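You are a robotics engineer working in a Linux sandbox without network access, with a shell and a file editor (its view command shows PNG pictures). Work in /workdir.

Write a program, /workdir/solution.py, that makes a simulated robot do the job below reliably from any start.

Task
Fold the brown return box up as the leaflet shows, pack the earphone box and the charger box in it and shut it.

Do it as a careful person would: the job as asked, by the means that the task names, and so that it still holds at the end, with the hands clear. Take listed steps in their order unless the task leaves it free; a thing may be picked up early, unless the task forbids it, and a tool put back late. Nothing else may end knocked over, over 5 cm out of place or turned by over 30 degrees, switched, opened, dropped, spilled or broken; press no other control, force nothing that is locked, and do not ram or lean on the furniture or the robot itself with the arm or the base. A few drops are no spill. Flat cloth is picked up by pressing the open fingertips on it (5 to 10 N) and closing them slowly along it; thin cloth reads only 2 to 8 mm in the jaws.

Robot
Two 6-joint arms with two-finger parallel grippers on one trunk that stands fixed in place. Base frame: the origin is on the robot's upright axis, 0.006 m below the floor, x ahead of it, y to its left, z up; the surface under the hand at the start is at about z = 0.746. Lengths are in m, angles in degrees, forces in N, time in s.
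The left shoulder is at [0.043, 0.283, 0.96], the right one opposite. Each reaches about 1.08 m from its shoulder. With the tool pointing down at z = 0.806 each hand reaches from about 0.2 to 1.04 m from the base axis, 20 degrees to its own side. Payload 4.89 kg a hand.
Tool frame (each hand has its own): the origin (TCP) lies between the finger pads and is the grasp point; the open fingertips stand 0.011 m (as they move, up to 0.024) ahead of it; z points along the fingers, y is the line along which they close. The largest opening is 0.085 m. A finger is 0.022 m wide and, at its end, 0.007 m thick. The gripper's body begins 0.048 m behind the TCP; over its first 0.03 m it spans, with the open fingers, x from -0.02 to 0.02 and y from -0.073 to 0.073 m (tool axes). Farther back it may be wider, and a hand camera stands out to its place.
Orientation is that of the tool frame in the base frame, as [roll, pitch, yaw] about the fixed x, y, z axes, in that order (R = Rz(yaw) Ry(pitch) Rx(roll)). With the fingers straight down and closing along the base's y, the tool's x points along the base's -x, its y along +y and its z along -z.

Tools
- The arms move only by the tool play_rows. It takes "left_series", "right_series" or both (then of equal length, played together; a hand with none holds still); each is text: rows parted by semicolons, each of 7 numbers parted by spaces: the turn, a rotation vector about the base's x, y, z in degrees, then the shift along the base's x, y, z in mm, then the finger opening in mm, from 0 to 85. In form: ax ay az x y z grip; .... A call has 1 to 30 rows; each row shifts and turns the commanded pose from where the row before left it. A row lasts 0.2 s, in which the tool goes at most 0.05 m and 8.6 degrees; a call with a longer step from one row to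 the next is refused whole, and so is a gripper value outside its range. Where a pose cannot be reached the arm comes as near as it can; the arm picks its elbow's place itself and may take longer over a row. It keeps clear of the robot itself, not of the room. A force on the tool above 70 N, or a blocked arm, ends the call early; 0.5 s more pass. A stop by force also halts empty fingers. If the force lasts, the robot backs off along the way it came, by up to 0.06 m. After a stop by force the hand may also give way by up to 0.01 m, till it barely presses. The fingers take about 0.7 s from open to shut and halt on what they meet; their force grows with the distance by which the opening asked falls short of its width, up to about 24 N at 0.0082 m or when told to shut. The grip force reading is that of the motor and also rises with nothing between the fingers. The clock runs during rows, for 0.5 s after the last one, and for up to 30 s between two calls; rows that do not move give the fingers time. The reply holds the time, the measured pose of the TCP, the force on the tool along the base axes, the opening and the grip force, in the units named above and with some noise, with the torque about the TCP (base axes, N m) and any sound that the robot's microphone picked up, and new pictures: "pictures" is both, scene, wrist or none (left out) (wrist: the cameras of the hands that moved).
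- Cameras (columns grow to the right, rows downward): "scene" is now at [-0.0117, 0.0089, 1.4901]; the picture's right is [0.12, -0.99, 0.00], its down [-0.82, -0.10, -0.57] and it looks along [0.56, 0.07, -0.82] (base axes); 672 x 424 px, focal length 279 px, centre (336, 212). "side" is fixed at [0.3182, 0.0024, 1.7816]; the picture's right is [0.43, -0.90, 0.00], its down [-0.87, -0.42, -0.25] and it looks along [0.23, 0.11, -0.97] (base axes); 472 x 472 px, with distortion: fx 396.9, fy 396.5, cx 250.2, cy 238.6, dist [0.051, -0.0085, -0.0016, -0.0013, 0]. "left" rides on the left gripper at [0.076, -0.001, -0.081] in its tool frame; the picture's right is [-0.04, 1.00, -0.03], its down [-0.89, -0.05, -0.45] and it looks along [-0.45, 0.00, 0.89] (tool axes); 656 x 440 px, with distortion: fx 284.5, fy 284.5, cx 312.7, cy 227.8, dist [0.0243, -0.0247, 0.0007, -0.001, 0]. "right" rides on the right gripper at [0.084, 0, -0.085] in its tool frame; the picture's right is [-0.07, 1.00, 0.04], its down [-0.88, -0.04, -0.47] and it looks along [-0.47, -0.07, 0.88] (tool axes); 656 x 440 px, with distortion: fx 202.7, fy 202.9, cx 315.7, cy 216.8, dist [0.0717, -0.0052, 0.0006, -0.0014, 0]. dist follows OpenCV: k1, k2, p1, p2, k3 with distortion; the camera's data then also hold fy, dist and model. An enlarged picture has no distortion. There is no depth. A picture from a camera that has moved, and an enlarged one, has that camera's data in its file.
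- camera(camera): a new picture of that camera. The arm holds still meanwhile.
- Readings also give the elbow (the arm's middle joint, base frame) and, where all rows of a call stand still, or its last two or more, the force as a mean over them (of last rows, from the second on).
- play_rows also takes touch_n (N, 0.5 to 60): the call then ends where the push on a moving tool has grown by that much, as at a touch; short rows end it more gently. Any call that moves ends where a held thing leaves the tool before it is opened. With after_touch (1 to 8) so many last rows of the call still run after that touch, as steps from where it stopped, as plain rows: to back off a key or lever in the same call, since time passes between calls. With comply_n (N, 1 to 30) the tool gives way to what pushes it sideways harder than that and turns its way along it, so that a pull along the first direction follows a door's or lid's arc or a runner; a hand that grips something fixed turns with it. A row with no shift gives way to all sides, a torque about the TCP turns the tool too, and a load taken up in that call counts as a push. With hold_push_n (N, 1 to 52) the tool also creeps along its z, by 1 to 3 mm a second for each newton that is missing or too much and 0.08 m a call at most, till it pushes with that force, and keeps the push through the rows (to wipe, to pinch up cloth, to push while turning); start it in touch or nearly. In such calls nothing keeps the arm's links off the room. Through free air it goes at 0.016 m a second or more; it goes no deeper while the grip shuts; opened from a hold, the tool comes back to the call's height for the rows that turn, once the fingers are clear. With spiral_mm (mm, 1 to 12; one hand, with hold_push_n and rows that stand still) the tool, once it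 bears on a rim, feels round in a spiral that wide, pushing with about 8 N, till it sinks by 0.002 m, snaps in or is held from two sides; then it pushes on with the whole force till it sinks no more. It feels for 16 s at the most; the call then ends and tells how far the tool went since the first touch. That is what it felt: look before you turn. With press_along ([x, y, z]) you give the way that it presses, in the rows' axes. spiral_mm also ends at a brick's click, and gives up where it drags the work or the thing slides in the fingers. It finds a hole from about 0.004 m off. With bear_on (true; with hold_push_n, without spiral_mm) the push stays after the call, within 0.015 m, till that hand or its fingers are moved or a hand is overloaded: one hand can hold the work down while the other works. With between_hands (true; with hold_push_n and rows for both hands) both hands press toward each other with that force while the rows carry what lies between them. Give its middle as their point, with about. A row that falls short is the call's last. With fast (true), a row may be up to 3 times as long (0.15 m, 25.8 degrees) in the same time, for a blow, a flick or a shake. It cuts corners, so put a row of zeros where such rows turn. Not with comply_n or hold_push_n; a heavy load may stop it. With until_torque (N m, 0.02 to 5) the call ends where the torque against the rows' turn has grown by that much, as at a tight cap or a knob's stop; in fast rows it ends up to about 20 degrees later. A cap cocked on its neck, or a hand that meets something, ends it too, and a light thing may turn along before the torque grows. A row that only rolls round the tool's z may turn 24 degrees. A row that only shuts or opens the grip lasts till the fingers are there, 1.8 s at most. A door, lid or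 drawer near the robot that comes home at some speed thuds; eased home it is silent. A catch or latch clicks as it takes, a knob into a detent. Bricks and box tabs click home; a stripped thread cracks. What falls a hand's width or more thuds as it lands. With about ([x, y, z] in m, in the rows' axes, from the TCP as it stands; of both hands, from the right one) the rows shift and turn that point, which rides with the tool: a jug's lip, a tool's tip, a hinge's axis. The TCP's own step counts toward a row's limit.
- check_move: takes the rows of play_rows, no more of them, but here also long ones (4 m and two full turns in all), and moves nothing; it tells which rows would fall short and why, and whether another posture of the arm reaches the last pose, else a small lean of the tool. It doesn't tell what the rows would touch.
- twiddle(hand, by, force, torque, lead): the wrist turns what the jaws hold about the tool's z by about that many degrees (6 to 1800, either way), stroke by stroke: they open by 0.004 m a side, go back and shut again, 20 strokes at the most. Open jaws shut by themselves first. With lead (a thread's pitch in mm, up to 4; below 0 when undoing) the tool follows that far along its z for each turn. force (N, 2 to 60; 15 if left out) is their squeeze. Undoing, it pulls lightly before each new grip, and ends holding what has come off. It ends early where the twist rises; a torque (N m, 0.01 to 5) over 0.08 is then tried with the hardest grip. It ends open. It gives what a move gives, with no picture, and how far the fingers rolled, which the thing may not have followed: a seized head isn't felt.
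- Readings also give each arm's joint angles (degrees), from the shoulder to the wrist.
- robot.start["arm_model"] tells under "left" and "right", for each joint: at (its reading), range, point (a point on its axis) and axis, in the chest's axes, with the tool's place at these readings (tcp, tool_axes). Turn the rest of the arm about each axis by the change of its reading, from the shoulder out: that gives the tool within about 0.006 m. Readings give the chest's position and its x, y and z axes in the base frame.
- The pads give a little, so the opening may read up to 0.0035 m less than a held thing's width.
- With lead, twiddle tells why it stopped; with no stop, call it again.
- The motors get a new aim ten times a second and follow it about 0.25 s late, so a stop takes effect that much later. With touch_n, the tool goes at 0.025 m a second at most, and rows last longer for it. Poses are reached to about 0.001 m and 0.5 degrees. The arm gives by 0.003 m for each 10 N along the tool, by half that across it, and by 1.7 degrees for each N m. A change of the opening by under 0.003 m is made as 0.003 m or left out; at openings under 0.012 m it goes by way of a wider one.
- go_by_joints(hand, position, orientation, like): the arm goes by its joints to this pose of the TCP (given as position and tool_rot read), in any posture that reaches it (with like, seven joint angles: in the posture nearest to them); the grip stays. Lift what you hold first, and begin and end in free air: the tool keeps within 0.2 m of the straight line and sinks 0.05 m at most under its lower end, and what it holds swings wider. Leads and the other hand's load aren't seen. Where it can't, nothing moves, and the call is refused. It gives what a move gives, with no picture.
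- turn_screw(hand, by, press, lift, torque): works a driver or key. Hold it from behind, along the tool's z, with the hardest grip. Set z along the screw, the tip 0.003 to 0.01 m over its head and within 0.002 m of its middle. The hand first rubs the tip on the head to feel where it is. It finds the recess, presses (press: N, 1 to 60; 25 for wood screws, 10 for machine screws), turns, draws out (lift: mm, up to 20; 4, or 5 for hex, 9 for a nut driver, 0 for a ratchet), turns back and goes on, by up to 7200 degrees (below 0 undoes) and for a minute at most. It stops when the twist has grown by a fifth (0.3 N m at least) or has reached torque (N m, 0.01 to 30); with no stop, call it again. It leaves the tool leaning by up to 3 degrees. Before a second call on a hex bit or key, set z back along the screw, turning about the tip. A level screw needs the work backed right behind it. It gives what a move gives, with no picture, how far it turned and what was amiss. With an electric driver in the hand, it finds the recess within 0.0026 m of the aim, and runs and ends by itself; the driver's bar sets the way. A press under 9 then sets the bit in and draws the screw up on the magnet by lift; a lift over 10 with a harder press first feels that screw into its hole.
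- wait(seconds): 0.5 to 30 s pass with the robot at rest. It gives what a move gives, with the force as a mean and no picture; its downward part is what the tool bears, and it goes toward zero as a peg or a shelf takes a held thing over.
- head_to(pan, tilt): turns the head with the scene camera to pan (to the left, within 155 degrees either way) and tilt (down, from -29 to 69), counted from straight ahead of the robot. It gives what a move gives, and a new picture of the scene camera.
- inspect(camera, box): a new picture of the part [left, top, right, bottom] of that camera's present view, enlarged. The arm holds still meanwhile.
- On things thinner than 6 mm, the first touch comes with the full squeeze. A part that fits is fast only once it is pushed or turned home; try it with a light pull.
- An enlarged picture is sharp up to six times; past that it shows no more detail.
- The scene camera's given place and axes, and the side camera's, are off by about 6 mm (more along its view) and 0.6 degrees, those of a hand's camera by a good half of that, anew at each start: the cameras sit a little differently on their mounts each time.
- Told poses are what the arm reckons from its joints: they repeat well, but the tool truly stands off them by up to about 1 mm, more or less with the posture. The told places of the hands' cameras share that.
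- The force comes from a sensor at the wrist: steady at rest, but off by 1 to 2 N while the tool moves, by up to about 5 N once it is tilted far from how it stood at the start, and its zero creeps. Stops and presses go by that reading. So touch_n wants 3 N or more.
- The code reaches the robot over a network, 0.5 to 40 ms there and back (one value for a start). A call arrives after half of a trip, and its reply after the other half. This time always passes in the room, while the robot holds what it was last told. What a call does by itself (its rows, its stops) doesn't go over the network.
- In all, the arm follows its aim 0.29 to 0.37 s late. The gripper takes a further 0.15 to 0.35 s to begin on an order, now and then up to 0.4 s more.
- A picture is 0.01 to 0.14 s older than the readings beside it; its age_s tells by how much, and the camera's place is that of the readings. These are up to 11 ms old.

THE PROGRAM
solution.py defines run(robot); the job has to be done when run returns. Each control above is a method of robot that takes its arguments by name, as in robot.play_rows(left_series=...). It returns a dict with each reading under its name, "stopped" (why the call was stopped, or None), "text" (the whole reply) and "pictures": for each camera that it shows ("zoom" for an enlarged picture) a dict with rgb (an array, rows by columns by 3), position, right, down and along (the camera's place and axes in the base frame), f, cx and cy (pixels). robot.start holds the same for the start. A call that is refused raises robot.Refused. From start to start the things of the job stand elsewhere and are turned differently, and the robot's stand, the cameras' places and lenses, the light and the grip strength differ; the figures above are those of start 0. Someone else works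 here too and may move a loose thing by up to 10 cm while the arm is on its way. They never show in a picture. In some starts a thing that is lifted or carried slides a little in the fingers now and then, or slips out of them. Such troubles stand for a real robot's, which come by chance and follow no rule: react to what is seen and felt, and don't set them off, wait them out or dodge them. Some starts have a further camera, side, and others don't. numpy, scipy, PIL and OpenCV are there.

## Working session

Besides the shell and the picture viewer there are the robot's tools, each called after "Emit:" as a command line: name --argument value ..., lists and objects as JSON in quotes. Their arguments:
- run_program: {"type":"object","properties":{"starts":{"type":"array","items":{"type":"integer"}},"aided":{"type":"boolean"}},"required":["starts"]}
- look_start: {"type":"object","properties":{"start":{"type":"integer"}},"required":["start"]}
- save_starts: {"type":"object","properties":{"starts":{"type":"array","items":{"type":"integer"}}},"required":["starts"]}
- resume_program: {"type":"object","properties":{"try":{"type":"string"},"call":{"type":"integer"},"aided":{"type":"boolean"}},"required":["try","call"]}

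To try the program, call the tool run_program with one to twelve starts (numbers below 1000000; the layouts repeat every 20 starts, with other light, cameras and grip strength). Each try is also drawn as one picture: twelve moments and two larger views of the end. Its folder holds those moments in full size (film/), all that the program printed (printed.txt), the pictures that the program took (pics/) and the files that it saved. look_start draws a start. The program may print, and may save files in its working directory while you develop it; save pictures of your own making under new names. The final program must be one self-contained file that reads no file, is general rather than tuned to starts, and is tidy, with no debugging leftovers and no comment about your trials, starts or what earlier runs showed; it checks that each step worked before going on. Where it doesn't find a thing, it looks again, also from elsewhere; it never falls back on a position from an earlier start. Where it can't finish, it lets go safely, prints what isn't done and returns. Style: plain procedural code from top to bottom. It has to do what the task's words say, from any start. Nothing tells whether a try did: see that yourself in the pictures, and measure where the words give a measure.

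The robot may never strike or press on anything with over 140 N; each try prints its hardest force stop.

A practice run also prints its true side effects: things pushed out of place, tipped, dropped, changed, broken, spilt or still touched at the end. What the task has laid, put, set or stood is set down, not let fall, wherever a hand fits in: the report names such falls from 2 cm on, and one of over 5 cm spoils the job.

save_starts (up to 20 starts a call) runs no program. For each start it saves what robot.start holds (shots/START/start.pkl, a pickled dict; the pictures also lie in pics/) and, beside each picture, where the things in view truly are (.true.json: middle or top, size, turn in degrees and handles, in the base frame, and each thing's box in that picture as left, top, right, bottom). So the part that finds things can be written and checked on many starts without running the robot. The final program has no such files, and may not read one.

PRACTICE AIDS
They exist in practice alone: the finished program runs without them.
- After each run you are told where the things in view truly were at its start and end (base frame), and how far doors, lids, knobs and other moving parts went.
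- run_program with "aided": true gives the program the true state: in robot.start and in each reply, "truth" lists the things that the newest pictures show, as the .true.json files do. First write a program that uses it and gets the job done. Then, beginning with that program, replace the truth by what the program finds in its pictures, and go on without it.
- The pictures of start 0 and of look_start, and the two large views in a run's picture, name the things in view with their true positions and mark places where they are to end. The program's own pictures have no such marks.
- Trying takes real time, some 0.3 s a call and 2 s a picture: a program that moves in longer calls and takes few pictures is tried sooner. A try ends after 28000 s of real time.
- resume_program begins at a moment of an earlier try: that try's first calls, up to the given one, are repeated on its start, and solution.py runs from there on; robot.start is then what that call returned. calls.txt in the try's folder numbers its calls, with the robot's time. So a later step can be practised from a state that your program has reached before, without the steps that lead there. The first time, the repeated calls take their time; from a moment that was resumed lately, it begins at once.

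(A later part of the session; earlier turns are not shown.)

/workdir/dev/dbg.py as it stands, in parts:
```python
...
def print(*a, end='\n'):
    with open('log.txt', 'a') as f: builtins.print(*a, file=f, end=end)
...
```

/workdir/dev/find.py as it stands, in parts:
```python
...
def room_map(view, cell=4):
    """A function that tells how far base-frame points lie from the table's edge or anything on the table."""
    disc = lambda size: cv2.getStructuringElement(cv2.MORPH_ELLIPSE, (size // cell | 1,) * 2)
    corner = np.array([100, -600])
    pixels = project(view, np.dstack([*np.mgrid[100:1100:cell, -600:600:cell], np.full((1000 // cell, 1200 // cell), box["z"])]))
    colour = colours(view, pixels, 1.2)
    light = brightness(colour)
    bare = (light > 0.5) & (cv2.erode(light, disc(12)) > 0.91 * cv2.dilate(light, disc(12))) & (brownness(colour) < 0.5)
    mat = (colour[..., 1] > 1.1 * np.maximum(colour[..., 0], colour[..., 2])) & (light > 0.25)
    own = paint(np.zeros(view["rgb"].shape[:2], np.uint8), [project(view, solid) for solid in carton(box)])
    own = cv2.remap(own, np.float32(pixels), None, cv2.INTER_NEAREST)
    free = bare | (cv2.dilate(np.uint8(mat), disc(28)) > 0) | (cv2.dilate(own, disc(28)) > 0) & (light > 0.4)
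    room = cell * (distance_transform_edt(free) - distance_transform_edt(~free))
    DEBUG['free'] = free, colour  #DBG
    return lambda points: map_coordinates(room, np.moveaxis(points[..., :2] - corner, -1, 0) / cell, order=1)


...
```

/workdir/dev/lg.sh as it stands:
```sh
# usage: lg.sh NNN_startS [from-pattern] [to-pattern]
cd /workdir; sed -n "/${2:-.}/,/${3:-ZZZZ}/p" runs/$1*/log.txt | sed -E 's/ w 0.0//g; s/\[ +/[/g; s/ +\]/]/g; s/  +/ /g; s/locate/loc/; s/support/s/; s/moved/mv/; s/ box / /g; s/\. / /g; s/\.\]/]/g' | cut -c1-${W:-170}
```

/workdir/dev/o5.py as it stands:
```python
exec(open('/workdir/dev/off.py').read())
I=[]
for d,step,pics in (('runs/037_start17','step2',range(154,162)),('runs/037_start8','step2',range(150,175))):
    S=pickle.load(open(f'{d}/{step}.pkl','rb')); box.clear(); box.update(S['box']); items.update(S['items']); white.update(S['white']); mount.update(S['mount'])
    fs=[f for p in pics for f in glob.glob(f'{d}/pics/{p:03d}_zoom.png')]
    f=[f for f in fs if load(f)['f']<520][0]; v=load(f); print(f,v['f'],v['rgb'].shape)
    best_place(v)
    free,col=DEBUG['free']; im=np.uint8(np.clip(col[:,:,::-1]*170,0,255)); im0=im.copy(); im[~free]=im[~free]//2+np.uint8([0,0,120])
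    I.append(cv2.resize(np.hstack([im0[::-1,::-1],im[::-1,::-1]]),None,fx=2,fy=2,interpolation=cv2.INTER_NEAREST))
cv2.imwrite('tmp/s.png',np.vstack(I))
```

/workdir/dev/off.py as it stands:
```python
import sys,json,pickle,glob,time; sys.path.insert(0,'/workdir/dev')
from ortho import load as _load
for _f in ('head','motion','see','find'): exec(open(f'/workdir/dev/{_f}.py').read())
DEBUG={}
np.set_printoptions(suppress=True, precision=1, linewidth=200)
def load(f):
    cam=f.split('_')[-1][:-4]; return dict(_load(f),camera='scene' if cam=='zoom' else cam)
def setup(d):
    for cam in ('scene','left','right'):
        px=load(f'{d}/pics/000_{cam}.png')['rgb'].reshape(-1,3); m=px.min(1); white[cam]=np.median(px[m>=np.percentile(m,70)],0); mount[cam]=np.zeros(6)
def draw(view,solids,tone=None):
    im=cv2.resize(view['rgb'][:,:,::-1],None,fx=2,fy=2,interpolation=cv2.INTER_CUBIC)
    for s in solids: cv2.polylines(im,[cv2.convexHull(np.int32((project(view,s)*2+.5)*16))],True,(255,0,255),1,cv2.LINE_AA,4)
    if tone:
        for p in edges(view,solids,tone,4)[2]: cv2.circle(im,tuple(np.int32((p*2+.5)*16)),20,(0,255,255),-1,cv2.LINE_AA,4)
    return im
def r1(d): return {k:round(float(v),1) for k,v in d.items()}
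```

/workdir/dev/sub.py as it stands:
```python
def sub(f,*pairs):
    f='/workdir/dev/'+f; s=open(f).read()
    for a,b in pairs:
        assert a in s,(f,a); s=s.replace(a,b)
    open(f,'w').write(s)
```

View /workdir/tmp/s.png

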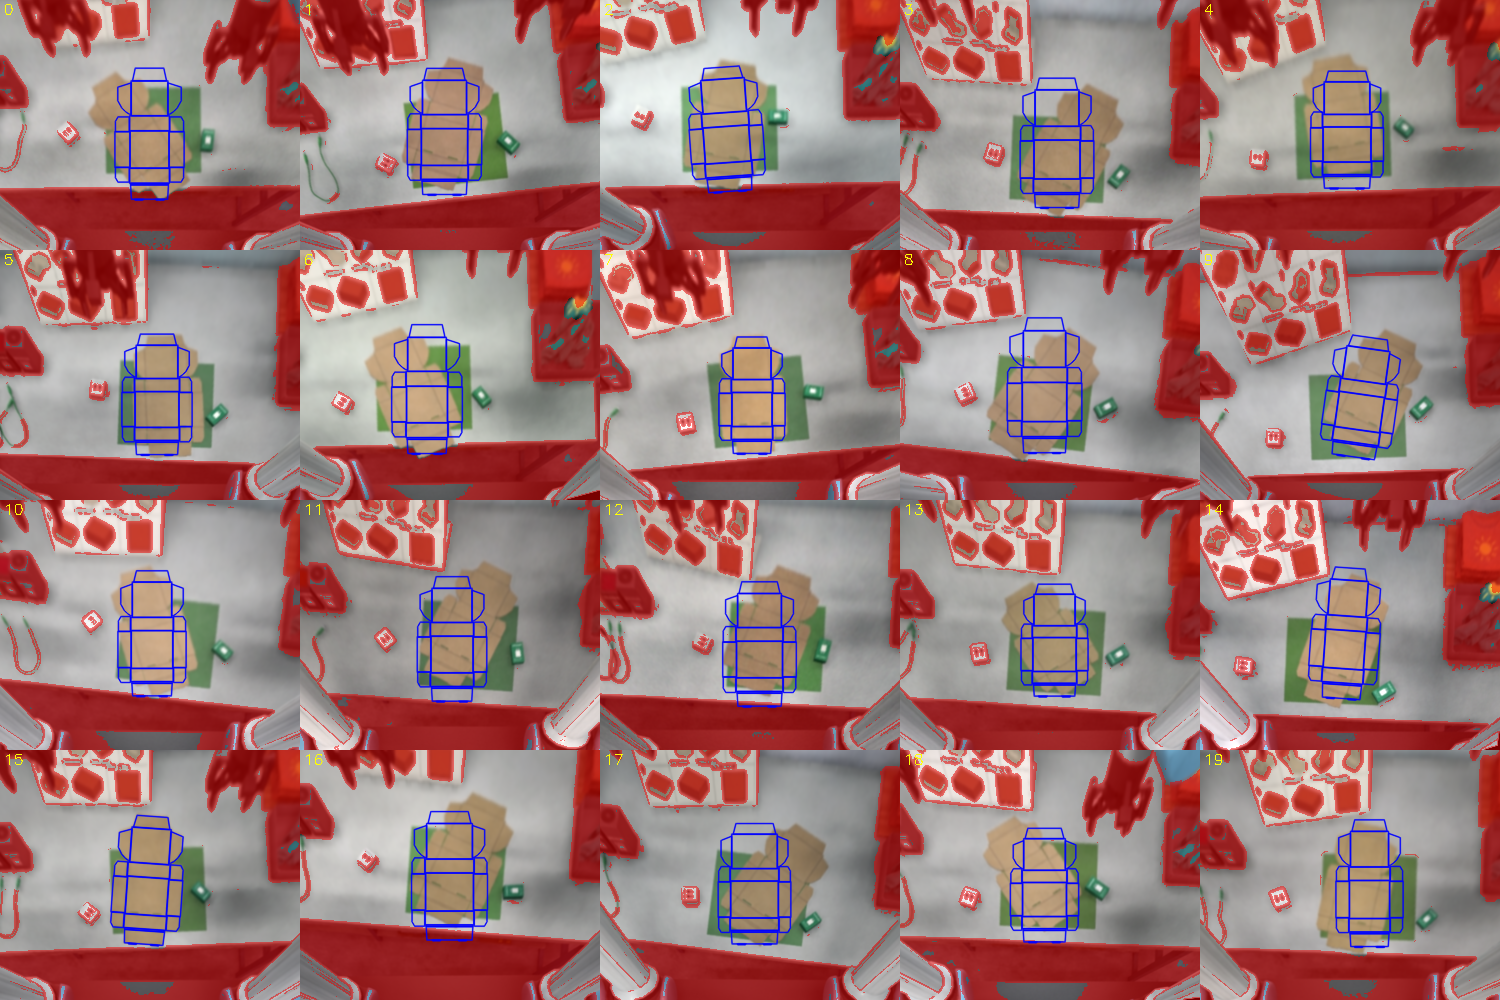

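```bash
cd /workdir && sed -i "s/f=\[f for f in fs if load(f)\['f'\]<520\]\[0\]/f=min(fs,key=lambda f:load(f)['f'])/" dev/o5.py && python3 dev/o5.py
```

```text
runs/037_start17/pics/157_zoom.png 655.5 (424, 672, 3)
room: cost 8184 at 459 -8 4 -> 45 at 560 -100 -12
runs/037_start8/pics/156_zoom.png 648.6 (424, 672, 3)
room: cost 14282 at 480 42 -7 -> 405 at 420 0 -16
```

View /workdir/tmp/s.png

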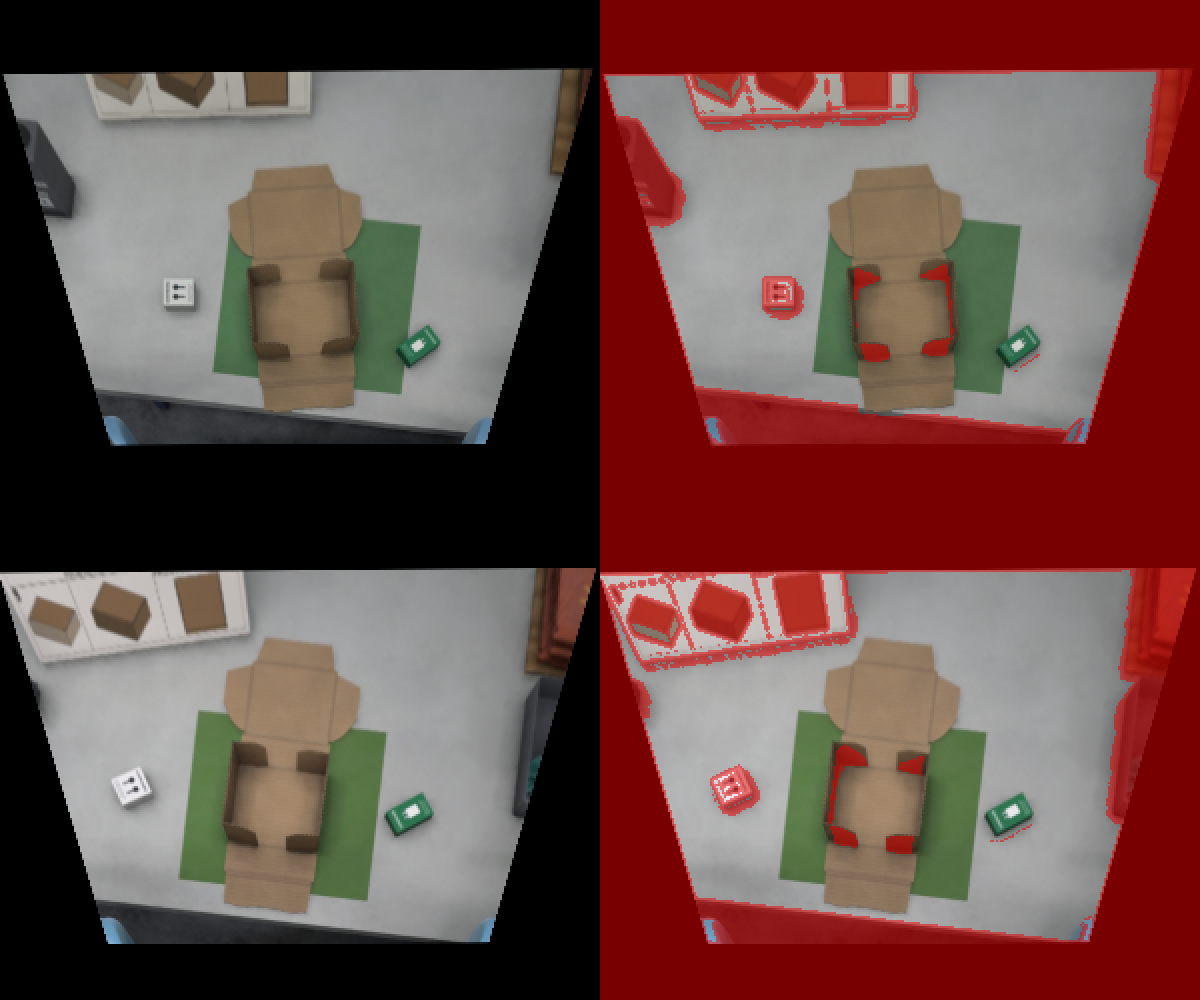

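```bash
cd /workdir && python3 - <<'E'
import sys; sys.path.insert(0,'dev')
from sub import sub
sub('find.py',("free = bare | (cv2.dilate(np.uint8(mat), disc(28)) > 0) | (cv2.dilate(own, disc(28)) > 0) & (light > 0.4)",
"own = (cv2.dilate(own, disc(28)) > 0) & (light > 0.4) | (cv2.dilate(own, disc(12)) > 0)\n    free = bare | own | (cv2.dilate(np.uint8(mat), disc(28)) > 0)"))
E
python3 dev/o5.py; ls dev/old; grep -n "def " dev/old/fold.py; sed -n '/^def at_front/,/^def lock/p' dev/old/fold.py
```

```text
runs/037_start17/pics/157_zoom.png 655.5 (424, 672, 3)
room: cost 2 at 459 -8 4 -> 0 at 460 0 0
runs/037_start8/pics/156_zoom.png 648.6 (424, 672, 3)
room: cost 10 at 480 42 -7 -> 0 at 510 -10 0
dbg.py
fold.py
lid.py
motion.py
pack.py
3:def hold(robot, hand, u, v, lean=None, push=30, level=0):
12:def follow():
17:def lift_edge(robot, hand, hinge, out, length, squeeze=12, angle=68):
37:def crease(robot, hand, hinge, out, length, angle, seconds, lean):
43:    def behind(a):
52:def fold_side(robot, hand):
63:def fold_ear(robot, hand, end, angle=160):
66:    def behind(a, radius=42, z=27, clear=0):
78:def straighten_side(robot, hand):
85:def lift_front(robot, hand):
92:def at_front(hand, u, z, lean, grip=0):
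97:def bend_front(robot, hand):
99:    def swing(radius, first, last):
112:def roll_front(robot, hand):
114:    def straddle(u, z):
116:    def jaws(a):
133:def lock_front(robot, hand):
def at_front(hand, u, z, lean, grip=0):
    middle = (u - grip / 2 * cos(lean) - box["D"] / 2, 15 * SIDE[hand], z - grip / 2 * sin(lean))
    return pose(middle, outward(hand), (-lean, 0), grip)


def bend_front(robot, hand):
    H = box["H"]
    def swing(radius, first, last):
        return [at_front(hand, -radius * cos(a) - 7, max(9, radius * sin(a)), 30) for a in np.linspace(first, last, 14)]
    play(robot, {hand: [at_front(hand, -2 * H - 20, H + 12, 30), at_front(hand, -2 * H - 20, 9, 30)]}, step=20)
    play(robot, {hand: swing(H + 32, 8, 75) + swing(H + 32, 75, 25)[::2] + swing(H + 30, 25, 92)}, step=12)
    show('push 2', [hand]); truth(robot)
    for P in [(12, H + 28, 30), (23, H + 15, 22), (27, H + 2, 15), (27, H - 10, 8), (26, H - 21, 0)]:
        play(robot, {hand: [at_front(hand, *P)] * 3}, step=5, swing=4, loaded=True)
        show('P %s' % np.array(P), [hand]); truth(robot)
    away = [(26, H + 2, 10), (25, H + 20, 20), (0, H + 40, 30), (-60, H + 45, 40)]
    play(robot, {hand: [at_front(hand, *point) for point in away]}, step=12, loaded=True)
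    truth(robot, 'released')


def roll_front(robot, hand):
    H = box["H"]
    def straddle(u, z):
        return at_front(hand, u + 85 * cos(46), z + 85 * sin(46), 46, 85)
    def jaws(a):
        radius = np.interp(a, (140, 155), (H - 15, H - 6))
        u = 4.5 + radius * sin(a) - 1.3 * cos(a)
        z = H + 4.5 + radius * cos(a) + 1.3 * sin(a)
        lean = np.interp(a, (50, 65, 90, 130, 160), (48, 43, 30, 15, 0))
        return at_front(hand, u, max(z, 14), lean, (u + 1.5) / cos(lean))
    play(robot, {hand: [straddle(-100, 80)] * 4}, step=20)
    play(robot, {hand: [straddle(-45, 22)] + [straddle((9 - H) * cos(a) - 1, (H - 9) * sin(a)) for a in range(40, 91, 5)]}, step=10)
    show('upright', [hand]); truth(robot)
    play(robot, {hand: [between(aim[hand], jaws(50), k) for k in (.2, .4, .6, .8, 1, 1, 1)]}, loaded=True)
    show('landed %.1f' % jaws(50)[2], [hand]); truth(robot)
    a0 = 50
    for a1 in (80, 100, 120, 140, 155, 175):
        play(robot, {hand: [jaws(a) for a in np.arange(a0 + 5, a1 + 1, 5)] + [jaws(a1)] * 3}, step=6, loaded=True); a0 = a1
        show('roll %d %.1f' % (a1, jaws(a1)[2]), [hand]); truth(robot)


def lock_front(robot, hand):
```

```bash
cd /workdir && W=220 sh dev/lg.sh 037_start8 "SAVED step2" "SAVED step4" | grep -v "find "; for r in 029_start0 029_start3 029_start18 030_start8; do echo == $r; grep -n -i -E "bend|bent|down|releas|upright" runs/$r/log.txt | cut -c1-200 | head -14; done
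```

```text
SAVED step2 t=291.6
 loc 25 0.98 s 0.99 mv [-0.1 0.1] -0.0 => T [1 -0.2 -0.1] 0 0 | est ls=89 rs=88
room: cost 12731 at 480 42 -7 -> 405 at 420 0 -16
slid t=300 | l [10.4 88.1 18.1] err [0.5 -0.7 0.1] F [-0.1 0.7 0.1] w 2.9
 loc 25 0.98 s 1.00 mv [-0.9 -1.3] 0.2 => T [2.1 0.6 -0.1] -0 0 rbe=88 rfe=84 | est ls=89 rs=88
room: cost 12895 at 419 -1 -16 -> 43 at 510 -50 8
slid t=314 | l [10.2 88.5 17.8] err [0.3 -0.3 -0.2] F [-0.2 -0.1 0.3] w 2.9
 loc 25 0.96 s 1.00 mv [1.2 0.3] 0.0 => T [0.8 -0.5 -0.1] -0 0 | est ls=88 rs=89
 loc 25 0.87 s 0.91 mv [0.2 0.2] 0.0 => T [0.6 -0.7 -0.1] -0 0 | est ls=88 rs=89
squeeze -6.8 floor -1.2 t=344 | l [-202.9 -0.2 -0.3] err [-3.6 -0.1 0.9] F [-13.1 -0.1 4.3]
arc t=350 | l [-175.9 -0.7 46.7] err [-2.7 -0.6 4.6] F [-12.3 2.6 12.8]
bent t=370 | l [-50.3 29.7 60.6] err [1.9 -0.1 22.7] F [-4.9 9.1 50.8] | r [59.4 17.1 7.2] err [4.8 -1.1 -0.6] F [9.3 -0.4 29.7]
 T [17 -1.3 -0.1] -0 0 fw=55 iw=109 lfe=94 ls=90 rfe=94 wt=10
 T released [17 -1.3 -0.1] -0 0 fw=27 iw=59 lfe=84 ls=88 rfe=84 wt=1
upright t=380 | l [-50.9 29.7 81] err [-0.9 -0.3 0.5] F [-3.3 3.8 0.8] w 85.1 | r [57.3 18.1 7.3] err [4.1 -1.1 -0.5] F [5.2 -0 31.8]
 T [14.7 -0.2 -0.1] -0 0 fw=71 lfe=87 ls=85 rfe=87 rs=86
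rolled t=396 | l [-74.8 28.9 17.5] err [-0.7 -1.1 3.5] F [-4.5 -0.6 9.2] w 60.2 | r [55.8 18.3 7.3] err [2.7 -0.9 -0.5] F [3.7 0.9 29.2]
 T [13.7 -0 -0.1] -0 0 fw=57 iw=105 ls=87 rs=89 wt=4
 lock 28 14
 lock 28 10.7
 lock 28 0
 lock 28 14
 lock 34 14
 lock 34 10.7
 lock 34 0
 lock 34 14
 lock 40 14
 lock 40 10.7
 lock 40 0
 lock 40 14
 loc 25 0.91 s 0.60 mv [-4.6 -0] 0.2 => T [34.6 0.6 -0.1] -0 0 fw=35 iw=66 rfe=84 wt=1 | est ls=83 rs=89 fw=90 iw=90
 shape {'front wall': 90, 'wall top': 90, 'inner wall': 90} [0 -780 -3638 -5379 -5469]
 T END [34.6 0.6 -0.1] -0 0 fw=35 iw=66 rfe=84 rs=88
SAVED step3 t=439.3
 loc 25 0.92 s 0.62 mv [0.2 -0.5] 0.1 => T [34.4 1.1 -0.1] -0 0 lbe=87 lfe=83 ls=84 rbe=87 | est ls=83 rs=89 fw=91 iw=90
tipped t=466 | l [212.6 26.5 6.8] err [1.8 0 -0.8] F [-2.3 2.2 30.2] | r [88.4 0 155.4] err [1.7 -0.1 -0.7] F [-0.2 -0.5 -0.2]
 T [34.4 1.1 -0.1] -0 0 iw=84
 loc 25 0.83 s 0.09 mv [-14.2 10.8] -8.6 locate 120 0.85 support 0.49 moved [-110.6 4.6] -0.5 locate 520 0.87 support 0.37 moved [112.7 -470.8] -32.3 locate 300 0.82 support 0.45 moved [33.8 3.7] -0.6 locate 300 0.75 sup
 T [34.4 1.1 -0.1] -0 0 fw=21
 loc 25 0.83 s 0.07 mv [-14.5 11] -8.6 locate 120 0.85 support 0.49 moved [-110.8 4.4] -0.4 locate 520 0.88 support 0.31 moved [116.6 -481.3] -30.0 locate 300 0.82 support 0.44 moved [33.9 3.6] -0.5 locate 300 0.76 suppo
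 T [34.4 1.1 -0.1] -0 0 
 loc 25 0.83 s 0.08 mv [-14.4 11] -8.5 locate 120 0.85 support 0.50 moved [-111.6 4.6] -0.4 locate 520 0.88 support 0.26 moved [116.3 -484.1] -29.7 locate 300 0.82 support 0.44 moved [32.9 4.3] -0.5 locate 300 0.75 suppo
 T [33.6 2.3 -0.1] -0 0 
 loc 25 0.83 s 0.08 mv [-15.3 11.2] -8.5 locate 120 0.85 support 0.50 moved [-110.4 4.4] -0.2 => T [144 -1.8 -0.1] -0 0 | est ls=86 rs=92 fw=84 iw=90
TROUBLE the has mv away
 T [144 -1.8 -0.1] -0 0 
 T END [144 -1.8 -0.1] -0 0 fw=21 iw=84 ls=84 rfe=84 rs=88
SAVED step4 t=607.7
== 029_start0
44:  T released [ 0.5 -6.8  1.4] -1.1 0 fw=49 iw=36 lbe=89 lfe=86 ls=89 rbe=68 rfe=89 rs=89 wt=42
45:upright t=223 | l [-47.   15.3  79.3] err [ 0.   0.3 -0.1] F [-2.6 -0.5  2.6] w 85.2
== 029_start3
44:  T released [-0.4 -1.   1.4] -0.9 0 fw=50 iw=31 lbe=89 lfe=86 ls=89 rbe=79 rfe=89 rs=90 wt=43
45:upright t=221 | l [-50.1  14.4  77.9] err [-0.6 -0.6 -0.4] F [-1.6 -1.1  1.8] w 85.3
== 029_start18
44:  T released [ 1.3 -0.8  1.4] -0.4 0 fw=48 iw=71 lbe=88 lfe=85 ls=86 rbe=84 rfe=87 rs=86 wt=4
45:upright t=215 | l [-37.7  14.9  70.5] err [ 0.3 -0.2  0.6] F [-6.1 -0.3  1. ] w 85.1
== 030_start8
```

```bash
cd /workdir && for r in 029_start0 029_start18; do echo == $r; sed -n 26,62p runs/$r/log.txt | sed -E 's/ w 0.0//g; s/\[ +/[/g; s/ +\]/]/g; s/  +/ /g' | paste - - | cut -c1-230; done; sed -n '/^def lift_edge/,/^def crease/p;/^def lift_front/,/^def at_front/p' dev/old/fold.py
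```

```text
== 029_start0
ear t=158 | l [-37.4 53.4 26.2] err [-0. 0.3 -0.8] F [-0.9 -1.2 0.9]	 T [0.2 -1. 1.4] -0.1 0 lbe=89 lfe=157 ls=76 rbe=72 rfe=89 rs=89
 T ear done [0.2 -1. 1.4] -0.1 0 lbe=89 lfe=86 ls=76 rbe=72 rfe=89 rs=89	squeeze -1.0 floor -6.1 t=185 | l [-204.8 0.4 -5.6] err [-4.6 0.6 0.5] F [-17.1 1.1 3.2]
arc t=190 | l [-170.2 0.1 47.3] err [-2.3 0.3 3.9] F [-8.4 1.8 11.4]	 T lifted [0.2 -5.4 1.4] -0.1 0 iw=27 lbe=89 lfe=86 ls=89 rbe=71 rfe=89 rs=92
push 2 t=204 | l [-80. 14.4 88.3] err [-0.6 -0.6 0.5] F [-1.3 -1.2 2.3]	 T [0.5 -6.8 1.4] -1.1 0 fw=77 iw=37 lbe=89 lfe=88 ls=88 rbe=68 rfe=89 rs=91 wt=5
P [12. 85.8 30.] t=206 | l [-63.6 15.1 85.9] err [-0.2 0.1 0.1] F [-1.2 -1.3 2.1]	 T [0.5 -6.8 1.4] -1.1 0 fw=87 iw=39 lbe=89 lfe=89 ls=88 rbe=68 rfe=89 rs=91 wt=6
P [23. 72.8 22.] t=208 | l [-53.5 14.3 74.7] err [-1. -0.7 1.9] F [-3.1 -1.9 5.]	 T [0.5 -6.8 1.4] -1.1 0 fw=90 iw=56 lbe=89 lfe=90 ls=88 rbe=68 rfe=90 rs=91 wt=14
P [27. 59.8 15.] t=210 | l [-49.1 14.4 62.5] err [-0.6 -0.5 2.7] F [-2.1 -0.2 7.8]	 T [0.5 -6.8 1.4] -1.1 0 fw=90 iw=68 lbe=89 lfe=90 ls=88 rbe=68 rfe=90 rs=91 wt=36
P [27. 47.8 8.] t=211 | l [-48.7 14.7 50.2] err [-0.2 -0.3 2.4] F [0.5 -0.3 6.9]	 T [0.5 -6.8 1.4] -1.1 0 fw=86 iw=66 lbe=89 lfe=89 ls=88 rbe=68 rfe=89 rs=91 wt=66
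P [26. 36.8 0.] t=213 | l [-48.4 14.5 39.6] err [1. -0.6 2.8] F [2.3 -0.4 5.7]	 T [0.5 -6.8 1.4] -1.1 0 fw=88 iw=67 lbe=89 lfe=89 ls=89 rbe=68 rfe=90 rs=91 wt=83
 T released [0.5 -6.8 1.4] -1.1 0 fw=49 iw=36 lbe=89 lfe=86 ls=89 rbe=68 rfe=89 rs=89 wt=42	upright t=223 | l [-47. 15.3 79.3] err [0. 0.3 -0.1] F [-2.6 -0.5 2.6] w 85.2
 T [0.5 -6.8 1.4] -1.1 0 fw=89 iw=36 lbe=89 lfe=89 ls=88 rbe=68 rfe=90 rs=89 wt=42	landed 56.8 t=225 | l [-58.1 15.7 69.6] err [-0. 0.7 -0.1] F [-1.1 -0.7 2.2] w 56.8
 T [0.5 -6.8 1.4] -1.1 0 fw=88 iw=36 lbe=89 lfe=89 ls=88 rbe=68 rfe=89 rs=89 wt=42	roll 80 58.7 t=227 | l [-52.6 15.4 54.2] err [0.5 0.4 0.1] F [-2.1 0.6 2.1] w 58.8
 T [0.5 -6.8 1.4] -1.1 0 fw=88 iw=38 lbe=89 lfe=89 ls=88 rbe=68 rfe=89 rs=89 wt=46	roll 100 54.0 t=230 | l [-52.1 15.3 44.8] err [0.7 0.3 0.5] F [-0.9 -0.3 2.3] w 55.3
 T [0.5 -6.8 1.4] -1.1 0 fw=88 iw=45 lbe=89 lfe=89 ls=88 rbe=68 rfe=89 rs=89 wt=56	roll 120 46.2 t=232 | l [-54.2 15.1 35.2] err [0.8 0.1 0.5] F [-1.6 0.5 2.5] w 45.6
 T [0.5 -6.8 1.4] -1.1 0 fw=90 iw=52 lbe=89 lfe=90 ls=88 rbe=68 rfe=90 rs=89 wt=68	roll 140 35.1 t=234 | l [-59.6 15.4 28.2] err [0.1 0.2 0.9] F [-0.9 -0.7 3.2] w 36.0
 T [0.5 -6.8 1.4] -1.1 0 fw=88 iw=61 lbe=89 lfe=89 ls=89 rbe=68 rfe=89 rs=89 wt=79	 STOPPED stopped in row 5 (left hand): the held thing left the tool; the commanded pose is now the measured one
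roll 155 29.1 t=237 | l [-63.2 14.8 15.7] err [-0.7 -0.3 0.5] F [0.8 -0.6 2.4] w 29.6	 T [0.5 -6.8 1.4] -1.1 0 fw=89 iw=68 lbe=89 lfe=90 ls=89 rbe=68 rfe=90 rs=89 wt=89
roll 175 11.8 t=239 | l [-69.3 14.9 15.2] err [1.7 -0.1 1.2] F [5.9 -0.1 3.5] w 15.6	 T [0.5 -6.8 1.4] -1.1 0 fw=89 iw=99 lbe=89 lfe=90 ls=89 rbe=68 rfe=90 rs=89 wt=73
pinch t=241 | l [-72.4 14.7 15.7] err [-0.1 -0.4 1.7] F [2.2 2.7 5.5] w 9.6	
== 029_start18
ear t=151 | l [-28.8 60.7 27.3] err [-0.3 -0.5 0.3] F [-1.9 0.5 1.5]	 T [0.7 -1.2 1.4] -0.4 0 lbe=88 lfe=155 ls=76 rbe=84 rfe=87 rs=86
 T ear done [0.7 -1.2 1.4] -0.4 0 lbe=88 lfe=85 ls=76 rbe=84 rfe=87 rs=86	squeeze -5.6 floor -0.3 t=179 | l [-171.7 0.1 0.2] err [-4. 0.1 0.5] F [-12.6 -0.5 3.4]
arc t=184 | l [-147.3 -0.1 40.5] err [-3.4 -0.1 4.2] F [-12.3 5.1 12.9]	 T lifted [0.8 -1.7 1.4] -0.4 0 iw=21 lbe=88 lfe=85 ls=86 rbe=84 rfe=87 rs=86 wt=1
push 2 t=197 | l [-71.2 15.1 79.] err [-0.4 0.1 0.8] F [-5.1 -1.1 2.4]	 T [2.1 -1.4 1.4] -0.4 0 fw=60 iw=53 lbe=88 lfe=86 ls=86 rbe=84 rfe=87 rs=86 wt=14
P [12. 76.3 30.] t=199 | l [-54.2 14.9 76.8] err [0.3 -0. 0.4] F [-4.1 -2.2 3.1]	 T [2.1 -1.4 1.4] -0.4 0 fw=72 iw=55 lbe=88 lfe=87 ls=85 rbe=84 rfe=87 rs=86 wt=14
P [23. 63.3 22.] t=201 | l [-43. 15.3 64.7] err [0.5 0.2 1.4] F [-2.2 -2.4 4.3]	 T [2.1 -1.4 1.4] -0.4 0 fw=76 iw=76 lbe=88 lfe=88 ls=85 rbe=84 rfe=88 rs=85 wt=15
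P [27. 50.3 15.] t=202 | l [-38.9 15.2 51.9] err [0.7 0.2 1.6] F [-1.5 -1.2 4.]	 T [2.1 -1.4 1.4] -0.4 0 fw=80 iw=97 lbe=88 lfe=88 ls=85 rbe=84 rfe=88 rs=85 wt=14
P [27. 38.3 8.] t=204 | l [-38.4 15. 40.7] err [1. -0.1 2.5] F [1.7 1.3 6.6]	 T [2.1 -1.4 1.4] -0.4 0 fw=85 iw=116 lbe=88 lfe=89 ls=88 rbe=84 rfe=89 rs=88 wt=14
P [26. 27.3 0.] t=206 | l [-38.9 14.9 29.6] err [1.5 -0.1 2.3] F [2.8 1.6 5.8]	 T [2.1 -1.4 1.4] -0.4 0 fw=90 iw=136 lbe=88 lfe=90 ls=89 rbe=84 rfe=90 rs=89 wt=14
 T released [1.3 -0.8 1.4] -0.4 0 fw=48 iw=71 lbe=88 lfe=85 ls=86 rbe=84 rfe=87 rs=86 wt=4	upright t=215 | l [-37.7 14.9 70.5] err [0.3 -0.2 0.6] F [-6.1 -0.3 1.] w 85.1
 T [1.3 -0.8 1.4] -0.4 0 fw=87 iw=71 lbe=88 lfe=89 ls=85 rbe=84 rfe=89 rs=85 wt=4	landed 45.8 t=217 | l [-52.9 14.3 57.9] err [-0.2 -0.8 -0.2] F [-5.4 -1.7 1.7] w 46.0
 T [1.3 -0.8 1.4] -0.4 0 fw=86 iw=71 lbe=88 lfe=89 ls=85 rbe=84 rfe=89 rs=85 wt=4	roll 80 47.2 t=221 | l [-49. 14.3 46.1] err [-0.3 -0.8 -0.2] F [-4.3 -0.8 1.] w 46.5
 T [1.3 -0.8 1.4] -0.4 0 fw=87 iw=85 lbe=88 lfe=89 ls=85 rbe=84 rfe=89 rs=85 wt=5	roll 100 43.5 t=223 | l [-48.1 13.9 37.5] err [0.4 -1.1 -1.2] F [-2.8 -1. 1.] w 43.7
 T [1.3 -0.8 1.4] -0.4 0 fw=88 iw=100 lbe=88 lfe=89 ls=85 rbe=84 rfe=89 rs=85 wt=7	roll 120 37.5 t=225 | l [-49.9 14.2 30.8] err [0.3 -0.9 -0.4] F [-3. -1.8 1.4] w 37.3
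 T [1.3 -0.8 1.4] -0.4 0 fw=87 iw=114 lbe=88 lfe=89 ls=85 rbe=84 rfe=89 rs=85 wt=9	 STOPPED stopped in row 7 (left hand): the held thing left the tool; the commanded pose is now the measured one
roll 140 28.8 t=228 | l [-52.9 14.2 25.8] err [0.8 -0.7 0.2] F [2.4 -2.1 -0.5] w 29.2	 T [1.3 -0.8 1.4] -0.4 0 fw=90 iw=128 lbe=88 lfe=90 ls=86 rbe=84 rfe=90 rs=86 wt=10
roll 155 25.1 t=229 | l [-54.3 14.4 17.5] err [0.9 -0.6 3.] F [0.9 -0.9 6.3] w 25.5	 T [1.3 -0.8 1.4] -0.4 0 fw=90 iw=128 lbe=88 lfe=90 ls=87 rbe=84 rfe=90 rs=87 wt=23
roll 175 11.0 t=232 | l [-61.4 14.7 13.9] err [1.1 -0.3 -0.1] F [3. -0.9 -0.2] w 12.4	 T [0.5 -0.3 1.4] -0.4 0 fw=90 iw=123 lbe=88 lfe=90 ls=88 rbe=84 rfe=90 rs=88 wt=51
pinch t=234 | l [-62.9 14.9 13.4] err [0.5 -0.1 -0.6] F [1.6 -0.9 -0.5] w 9.2	
def lift_edge(robot, hand, hinge, out, length, squeeze=12, angle=68):
    yaw = outward(hand) if out[0] else 0
    place = lambda r, z: pose((hinge[0] + out[0] * r, hinge[1] + out[1] * r, z), yaw)
    play(robot, {hand: over(hand, place(length + 13, 6))})
    play(robot, {hand: [place(length + 13, -6)]}, step=1, touch_n=3)
    floor = tip(hand)[2] - 0.6
    radius = length - 1
    for _ in range(6):
        play(robot, {hand: [place(radius + 6, floor)] * 3}, step=3, loaded=True)
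        missing = squeeze - force(hand)[:2] @ out
        if missing < 1.5:
            break
        radius -= min(3, missing / 3.2)
    show('squeeze %.1f floor %.1f' % (radius - length, floor), [hand])
    arc = [place(radius * cos(a) + 6, floor + radius * sin(a)) for a in np.linspace(0, angle, 24)]
    play(robot, {hand: arc}, loaded=True)
    show('arc', [hand])
    play(robot, {hand: [place(radius * cos(angle) + 6, length + 12)]}, step=5, loaded=True)


def crease(robot, hand, hinge, out, length, angle, seconds, lean):
def lift_front(robot, hand):
    D, H = box["D"], box["H"]
    lift_edge(robot, hand, (-D / 2 - H - 6.5, 0), (-1, 0), H - 2.6, squeeze=14, angle=66)
    follow()
    truth(robot, 'lifted')


def at_front(hand, u, z, lean, grip=0):
```

```bash
cd /workdir && cat runs/034_start4/log.txt | sed -E 's/ w 0.0//g; s/\[ +/[/g; s/ +\]/]/g; s/  +/ /g' | grep " T " | tail -22 | cut -c1-200; cat runs/034_start4/printed.txt | tail -5 | cut -c1-600; head -5 runs/037_start8/calls.txt | cut -c1-150; grep -n "291.6" runs/037_start8/calls.txt | cut -c1-120; python3 -c "
import pickle;s=pickle.load(open('shots/0/start.pkl','rb'));print([j['range'] for j in s['arm_model']['left']['joints']] if 'joints' in s['arm_model']['left'] else s['arm_model']['left'].keys())"
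```

```text
 T [-3. 5. 2.4] -1.0 1 bw=90 fw=90 iw=96 l=18 lbe=90 lf=58 llw=95 ls=89 rbe=90 rlw=95 rs=89 wt=83
 T [-4. 4. 2.4] -2.0 1 bw=90 fw=90 iw=96 l=42 lbe=90 lf=17 llw=95 ls=89 rbe=90 rlw=95 rs=89 wt=83
 T [-12.4 4.9 1.4] -4.0 0 bw=90 fw=90 iw=96 l=49 lbe=90 lf=38 llw=95 ls=89 rbe=90 rlw=95 rs=89 wt=83
 T [-12.4 3.9 1.4] -4.0 0 bw=90 fw=90 iw=96 l=61 lbe=90 lf=38 llw=95 ls=89 rbe=90 rlw=95 rs=89 wt=83
 T [-9.4 3.9 1.4] -5.0 0 bw=85 fw=90 iw=96 l=71 lbe=89 lf=60 llw=95 ls=89 rbe=89 rlw=95 rs=89 wt=83
 T alone [-8.4 3.9 1.4] -5.0 0 bw=85 fw=90 iw=96 l=71 lbe=89 lf=59 llw=95 ls=89 rbe=89 rlw=95 rs=89 wt=83
 T [-8.4 3.9 1.4] -5.0 0 bw=85 fw=90 iw=96 l=71 lbe=89 lf=59 llw=95 ls=89 rbe=89 rlw=95 rs=89 wt=83
 T [-5.4 3.9 1.4] -5.0 0 bw=85 fw=90 iw=96 l=73 lbe=89 lf=63 llw=95 ls=89 rbe=89 rlw=95 rs=89 wt=83
 T [-4.4 3.9 1.4] -5.0 0 bw=85 fw=90 iw=96 l=73 lbe=89 lf=77 llw=95 ls=89 rbe=89 rlw=95 rs=89 wt=83
 T [-4.4 3.9 1.4] -5.0 0 bw=85 fw=90 iw=96 l=73 lbe=89 lf=90 llw=95 ls=89 rbe=89 rlw=95 rs=89 wt=83
 T [-4.4 3.9 1.4] -5.0 0 bw=86 fw=90 iw=96 l=76 lbe=89 lf=90 llw=94 ls=89 rbe=89 rlw=94 rs=89 wt=83
 T [-4.4 3.9 1.4] -5.0 0 bw=86 fw=90 iw=96 l=76 lbe=89 lf=90 llw=94 ls=89 rbe=89 rlw=94 rs=89 wt=83
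 T [-4.4 3.9 1.4] -5.0 0 bw=86 fw=90 iw=96 l=77 lbe=89 lf=94 llw=94 ls=89 rbe=89 rlw=94 rs=89 wt=83
 T [-2.4 3.9 1.4] -5.0 0 bw=86 fw=89 iw=96 l=77 lbe=89 lf=93 llw=94 ls=89 rbe=89 rlw=94 rs=89 wt=83
 T [-2.4 3.9 1.4] -5.0 0 bw=86 fw=89 iw=96 l=80 lbe=89 lf=93 llw=94 ls=89 rbe=89 rlw=93 rs=89 wt=83
 T [-2.4 3.9 1.4] -5.0 0 bw=86 fw=89 iw=96 l=80 lbe=89 lf=93 llw=94 ls=89 rbe=89 rlw=93 rs=89 wt=83
 T [-2.4 3.9 1.4] -5.0 0 bw=87 fw=90 iw=96 l=86 lbe=89 lf=92 llw=93 ls=89 rbe=89 rlw=93 rs=89 wt=83
 T [-2.4 3.9 1.4] -5.0 0 bw=87 fw=90 iw=96 l=91 lbe=89 lf=89 llw=93 ls=89 rbe=89 rlw=93 rs=89 wt=83
 T [-2.4 3.9 1.4] -5.0 0 bw=88 fw=90 iw=96 l=93 lbe=90 lf=86 llw=93 ls=89 rbe=90 rlw=93 rs=89 wt=83
 T [-2.4 3.9 1.4] -5.0 0 bw=88 fw=90 iw=96 l=95 lbe=90 lf=84 llw=93 ls=90 rbe=90 rlw=93 rs=90 wt=83
 T released [-2.4 3.9 1.4] -5.0 0 bw=88 fw=90 iw=96 l=95 lbe=90 lf=84 llw=93 ls=90 rbe=90 rlw=93 rs=90 wt=83
 T end [-2.4 3.9 1.4] -5.0 0 bw=88 fw=90 iw=96 l=95 lbe=90 lf=84 llw=93 ls=90 rbe=90 rlw=93 rs=90 wt=83
1 2.1 s play_rows
2 4.8 s play_rows
3 5.9 s head_to
4 6.0 s inspect
5 10.2 s play_rows
121:121 291.6 s play_rows
122:122 291.6 s inspect
dict_keys(['at', 'range', 'point', 'axis', 'slides', 'tcp', 'tool_axes'])
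```

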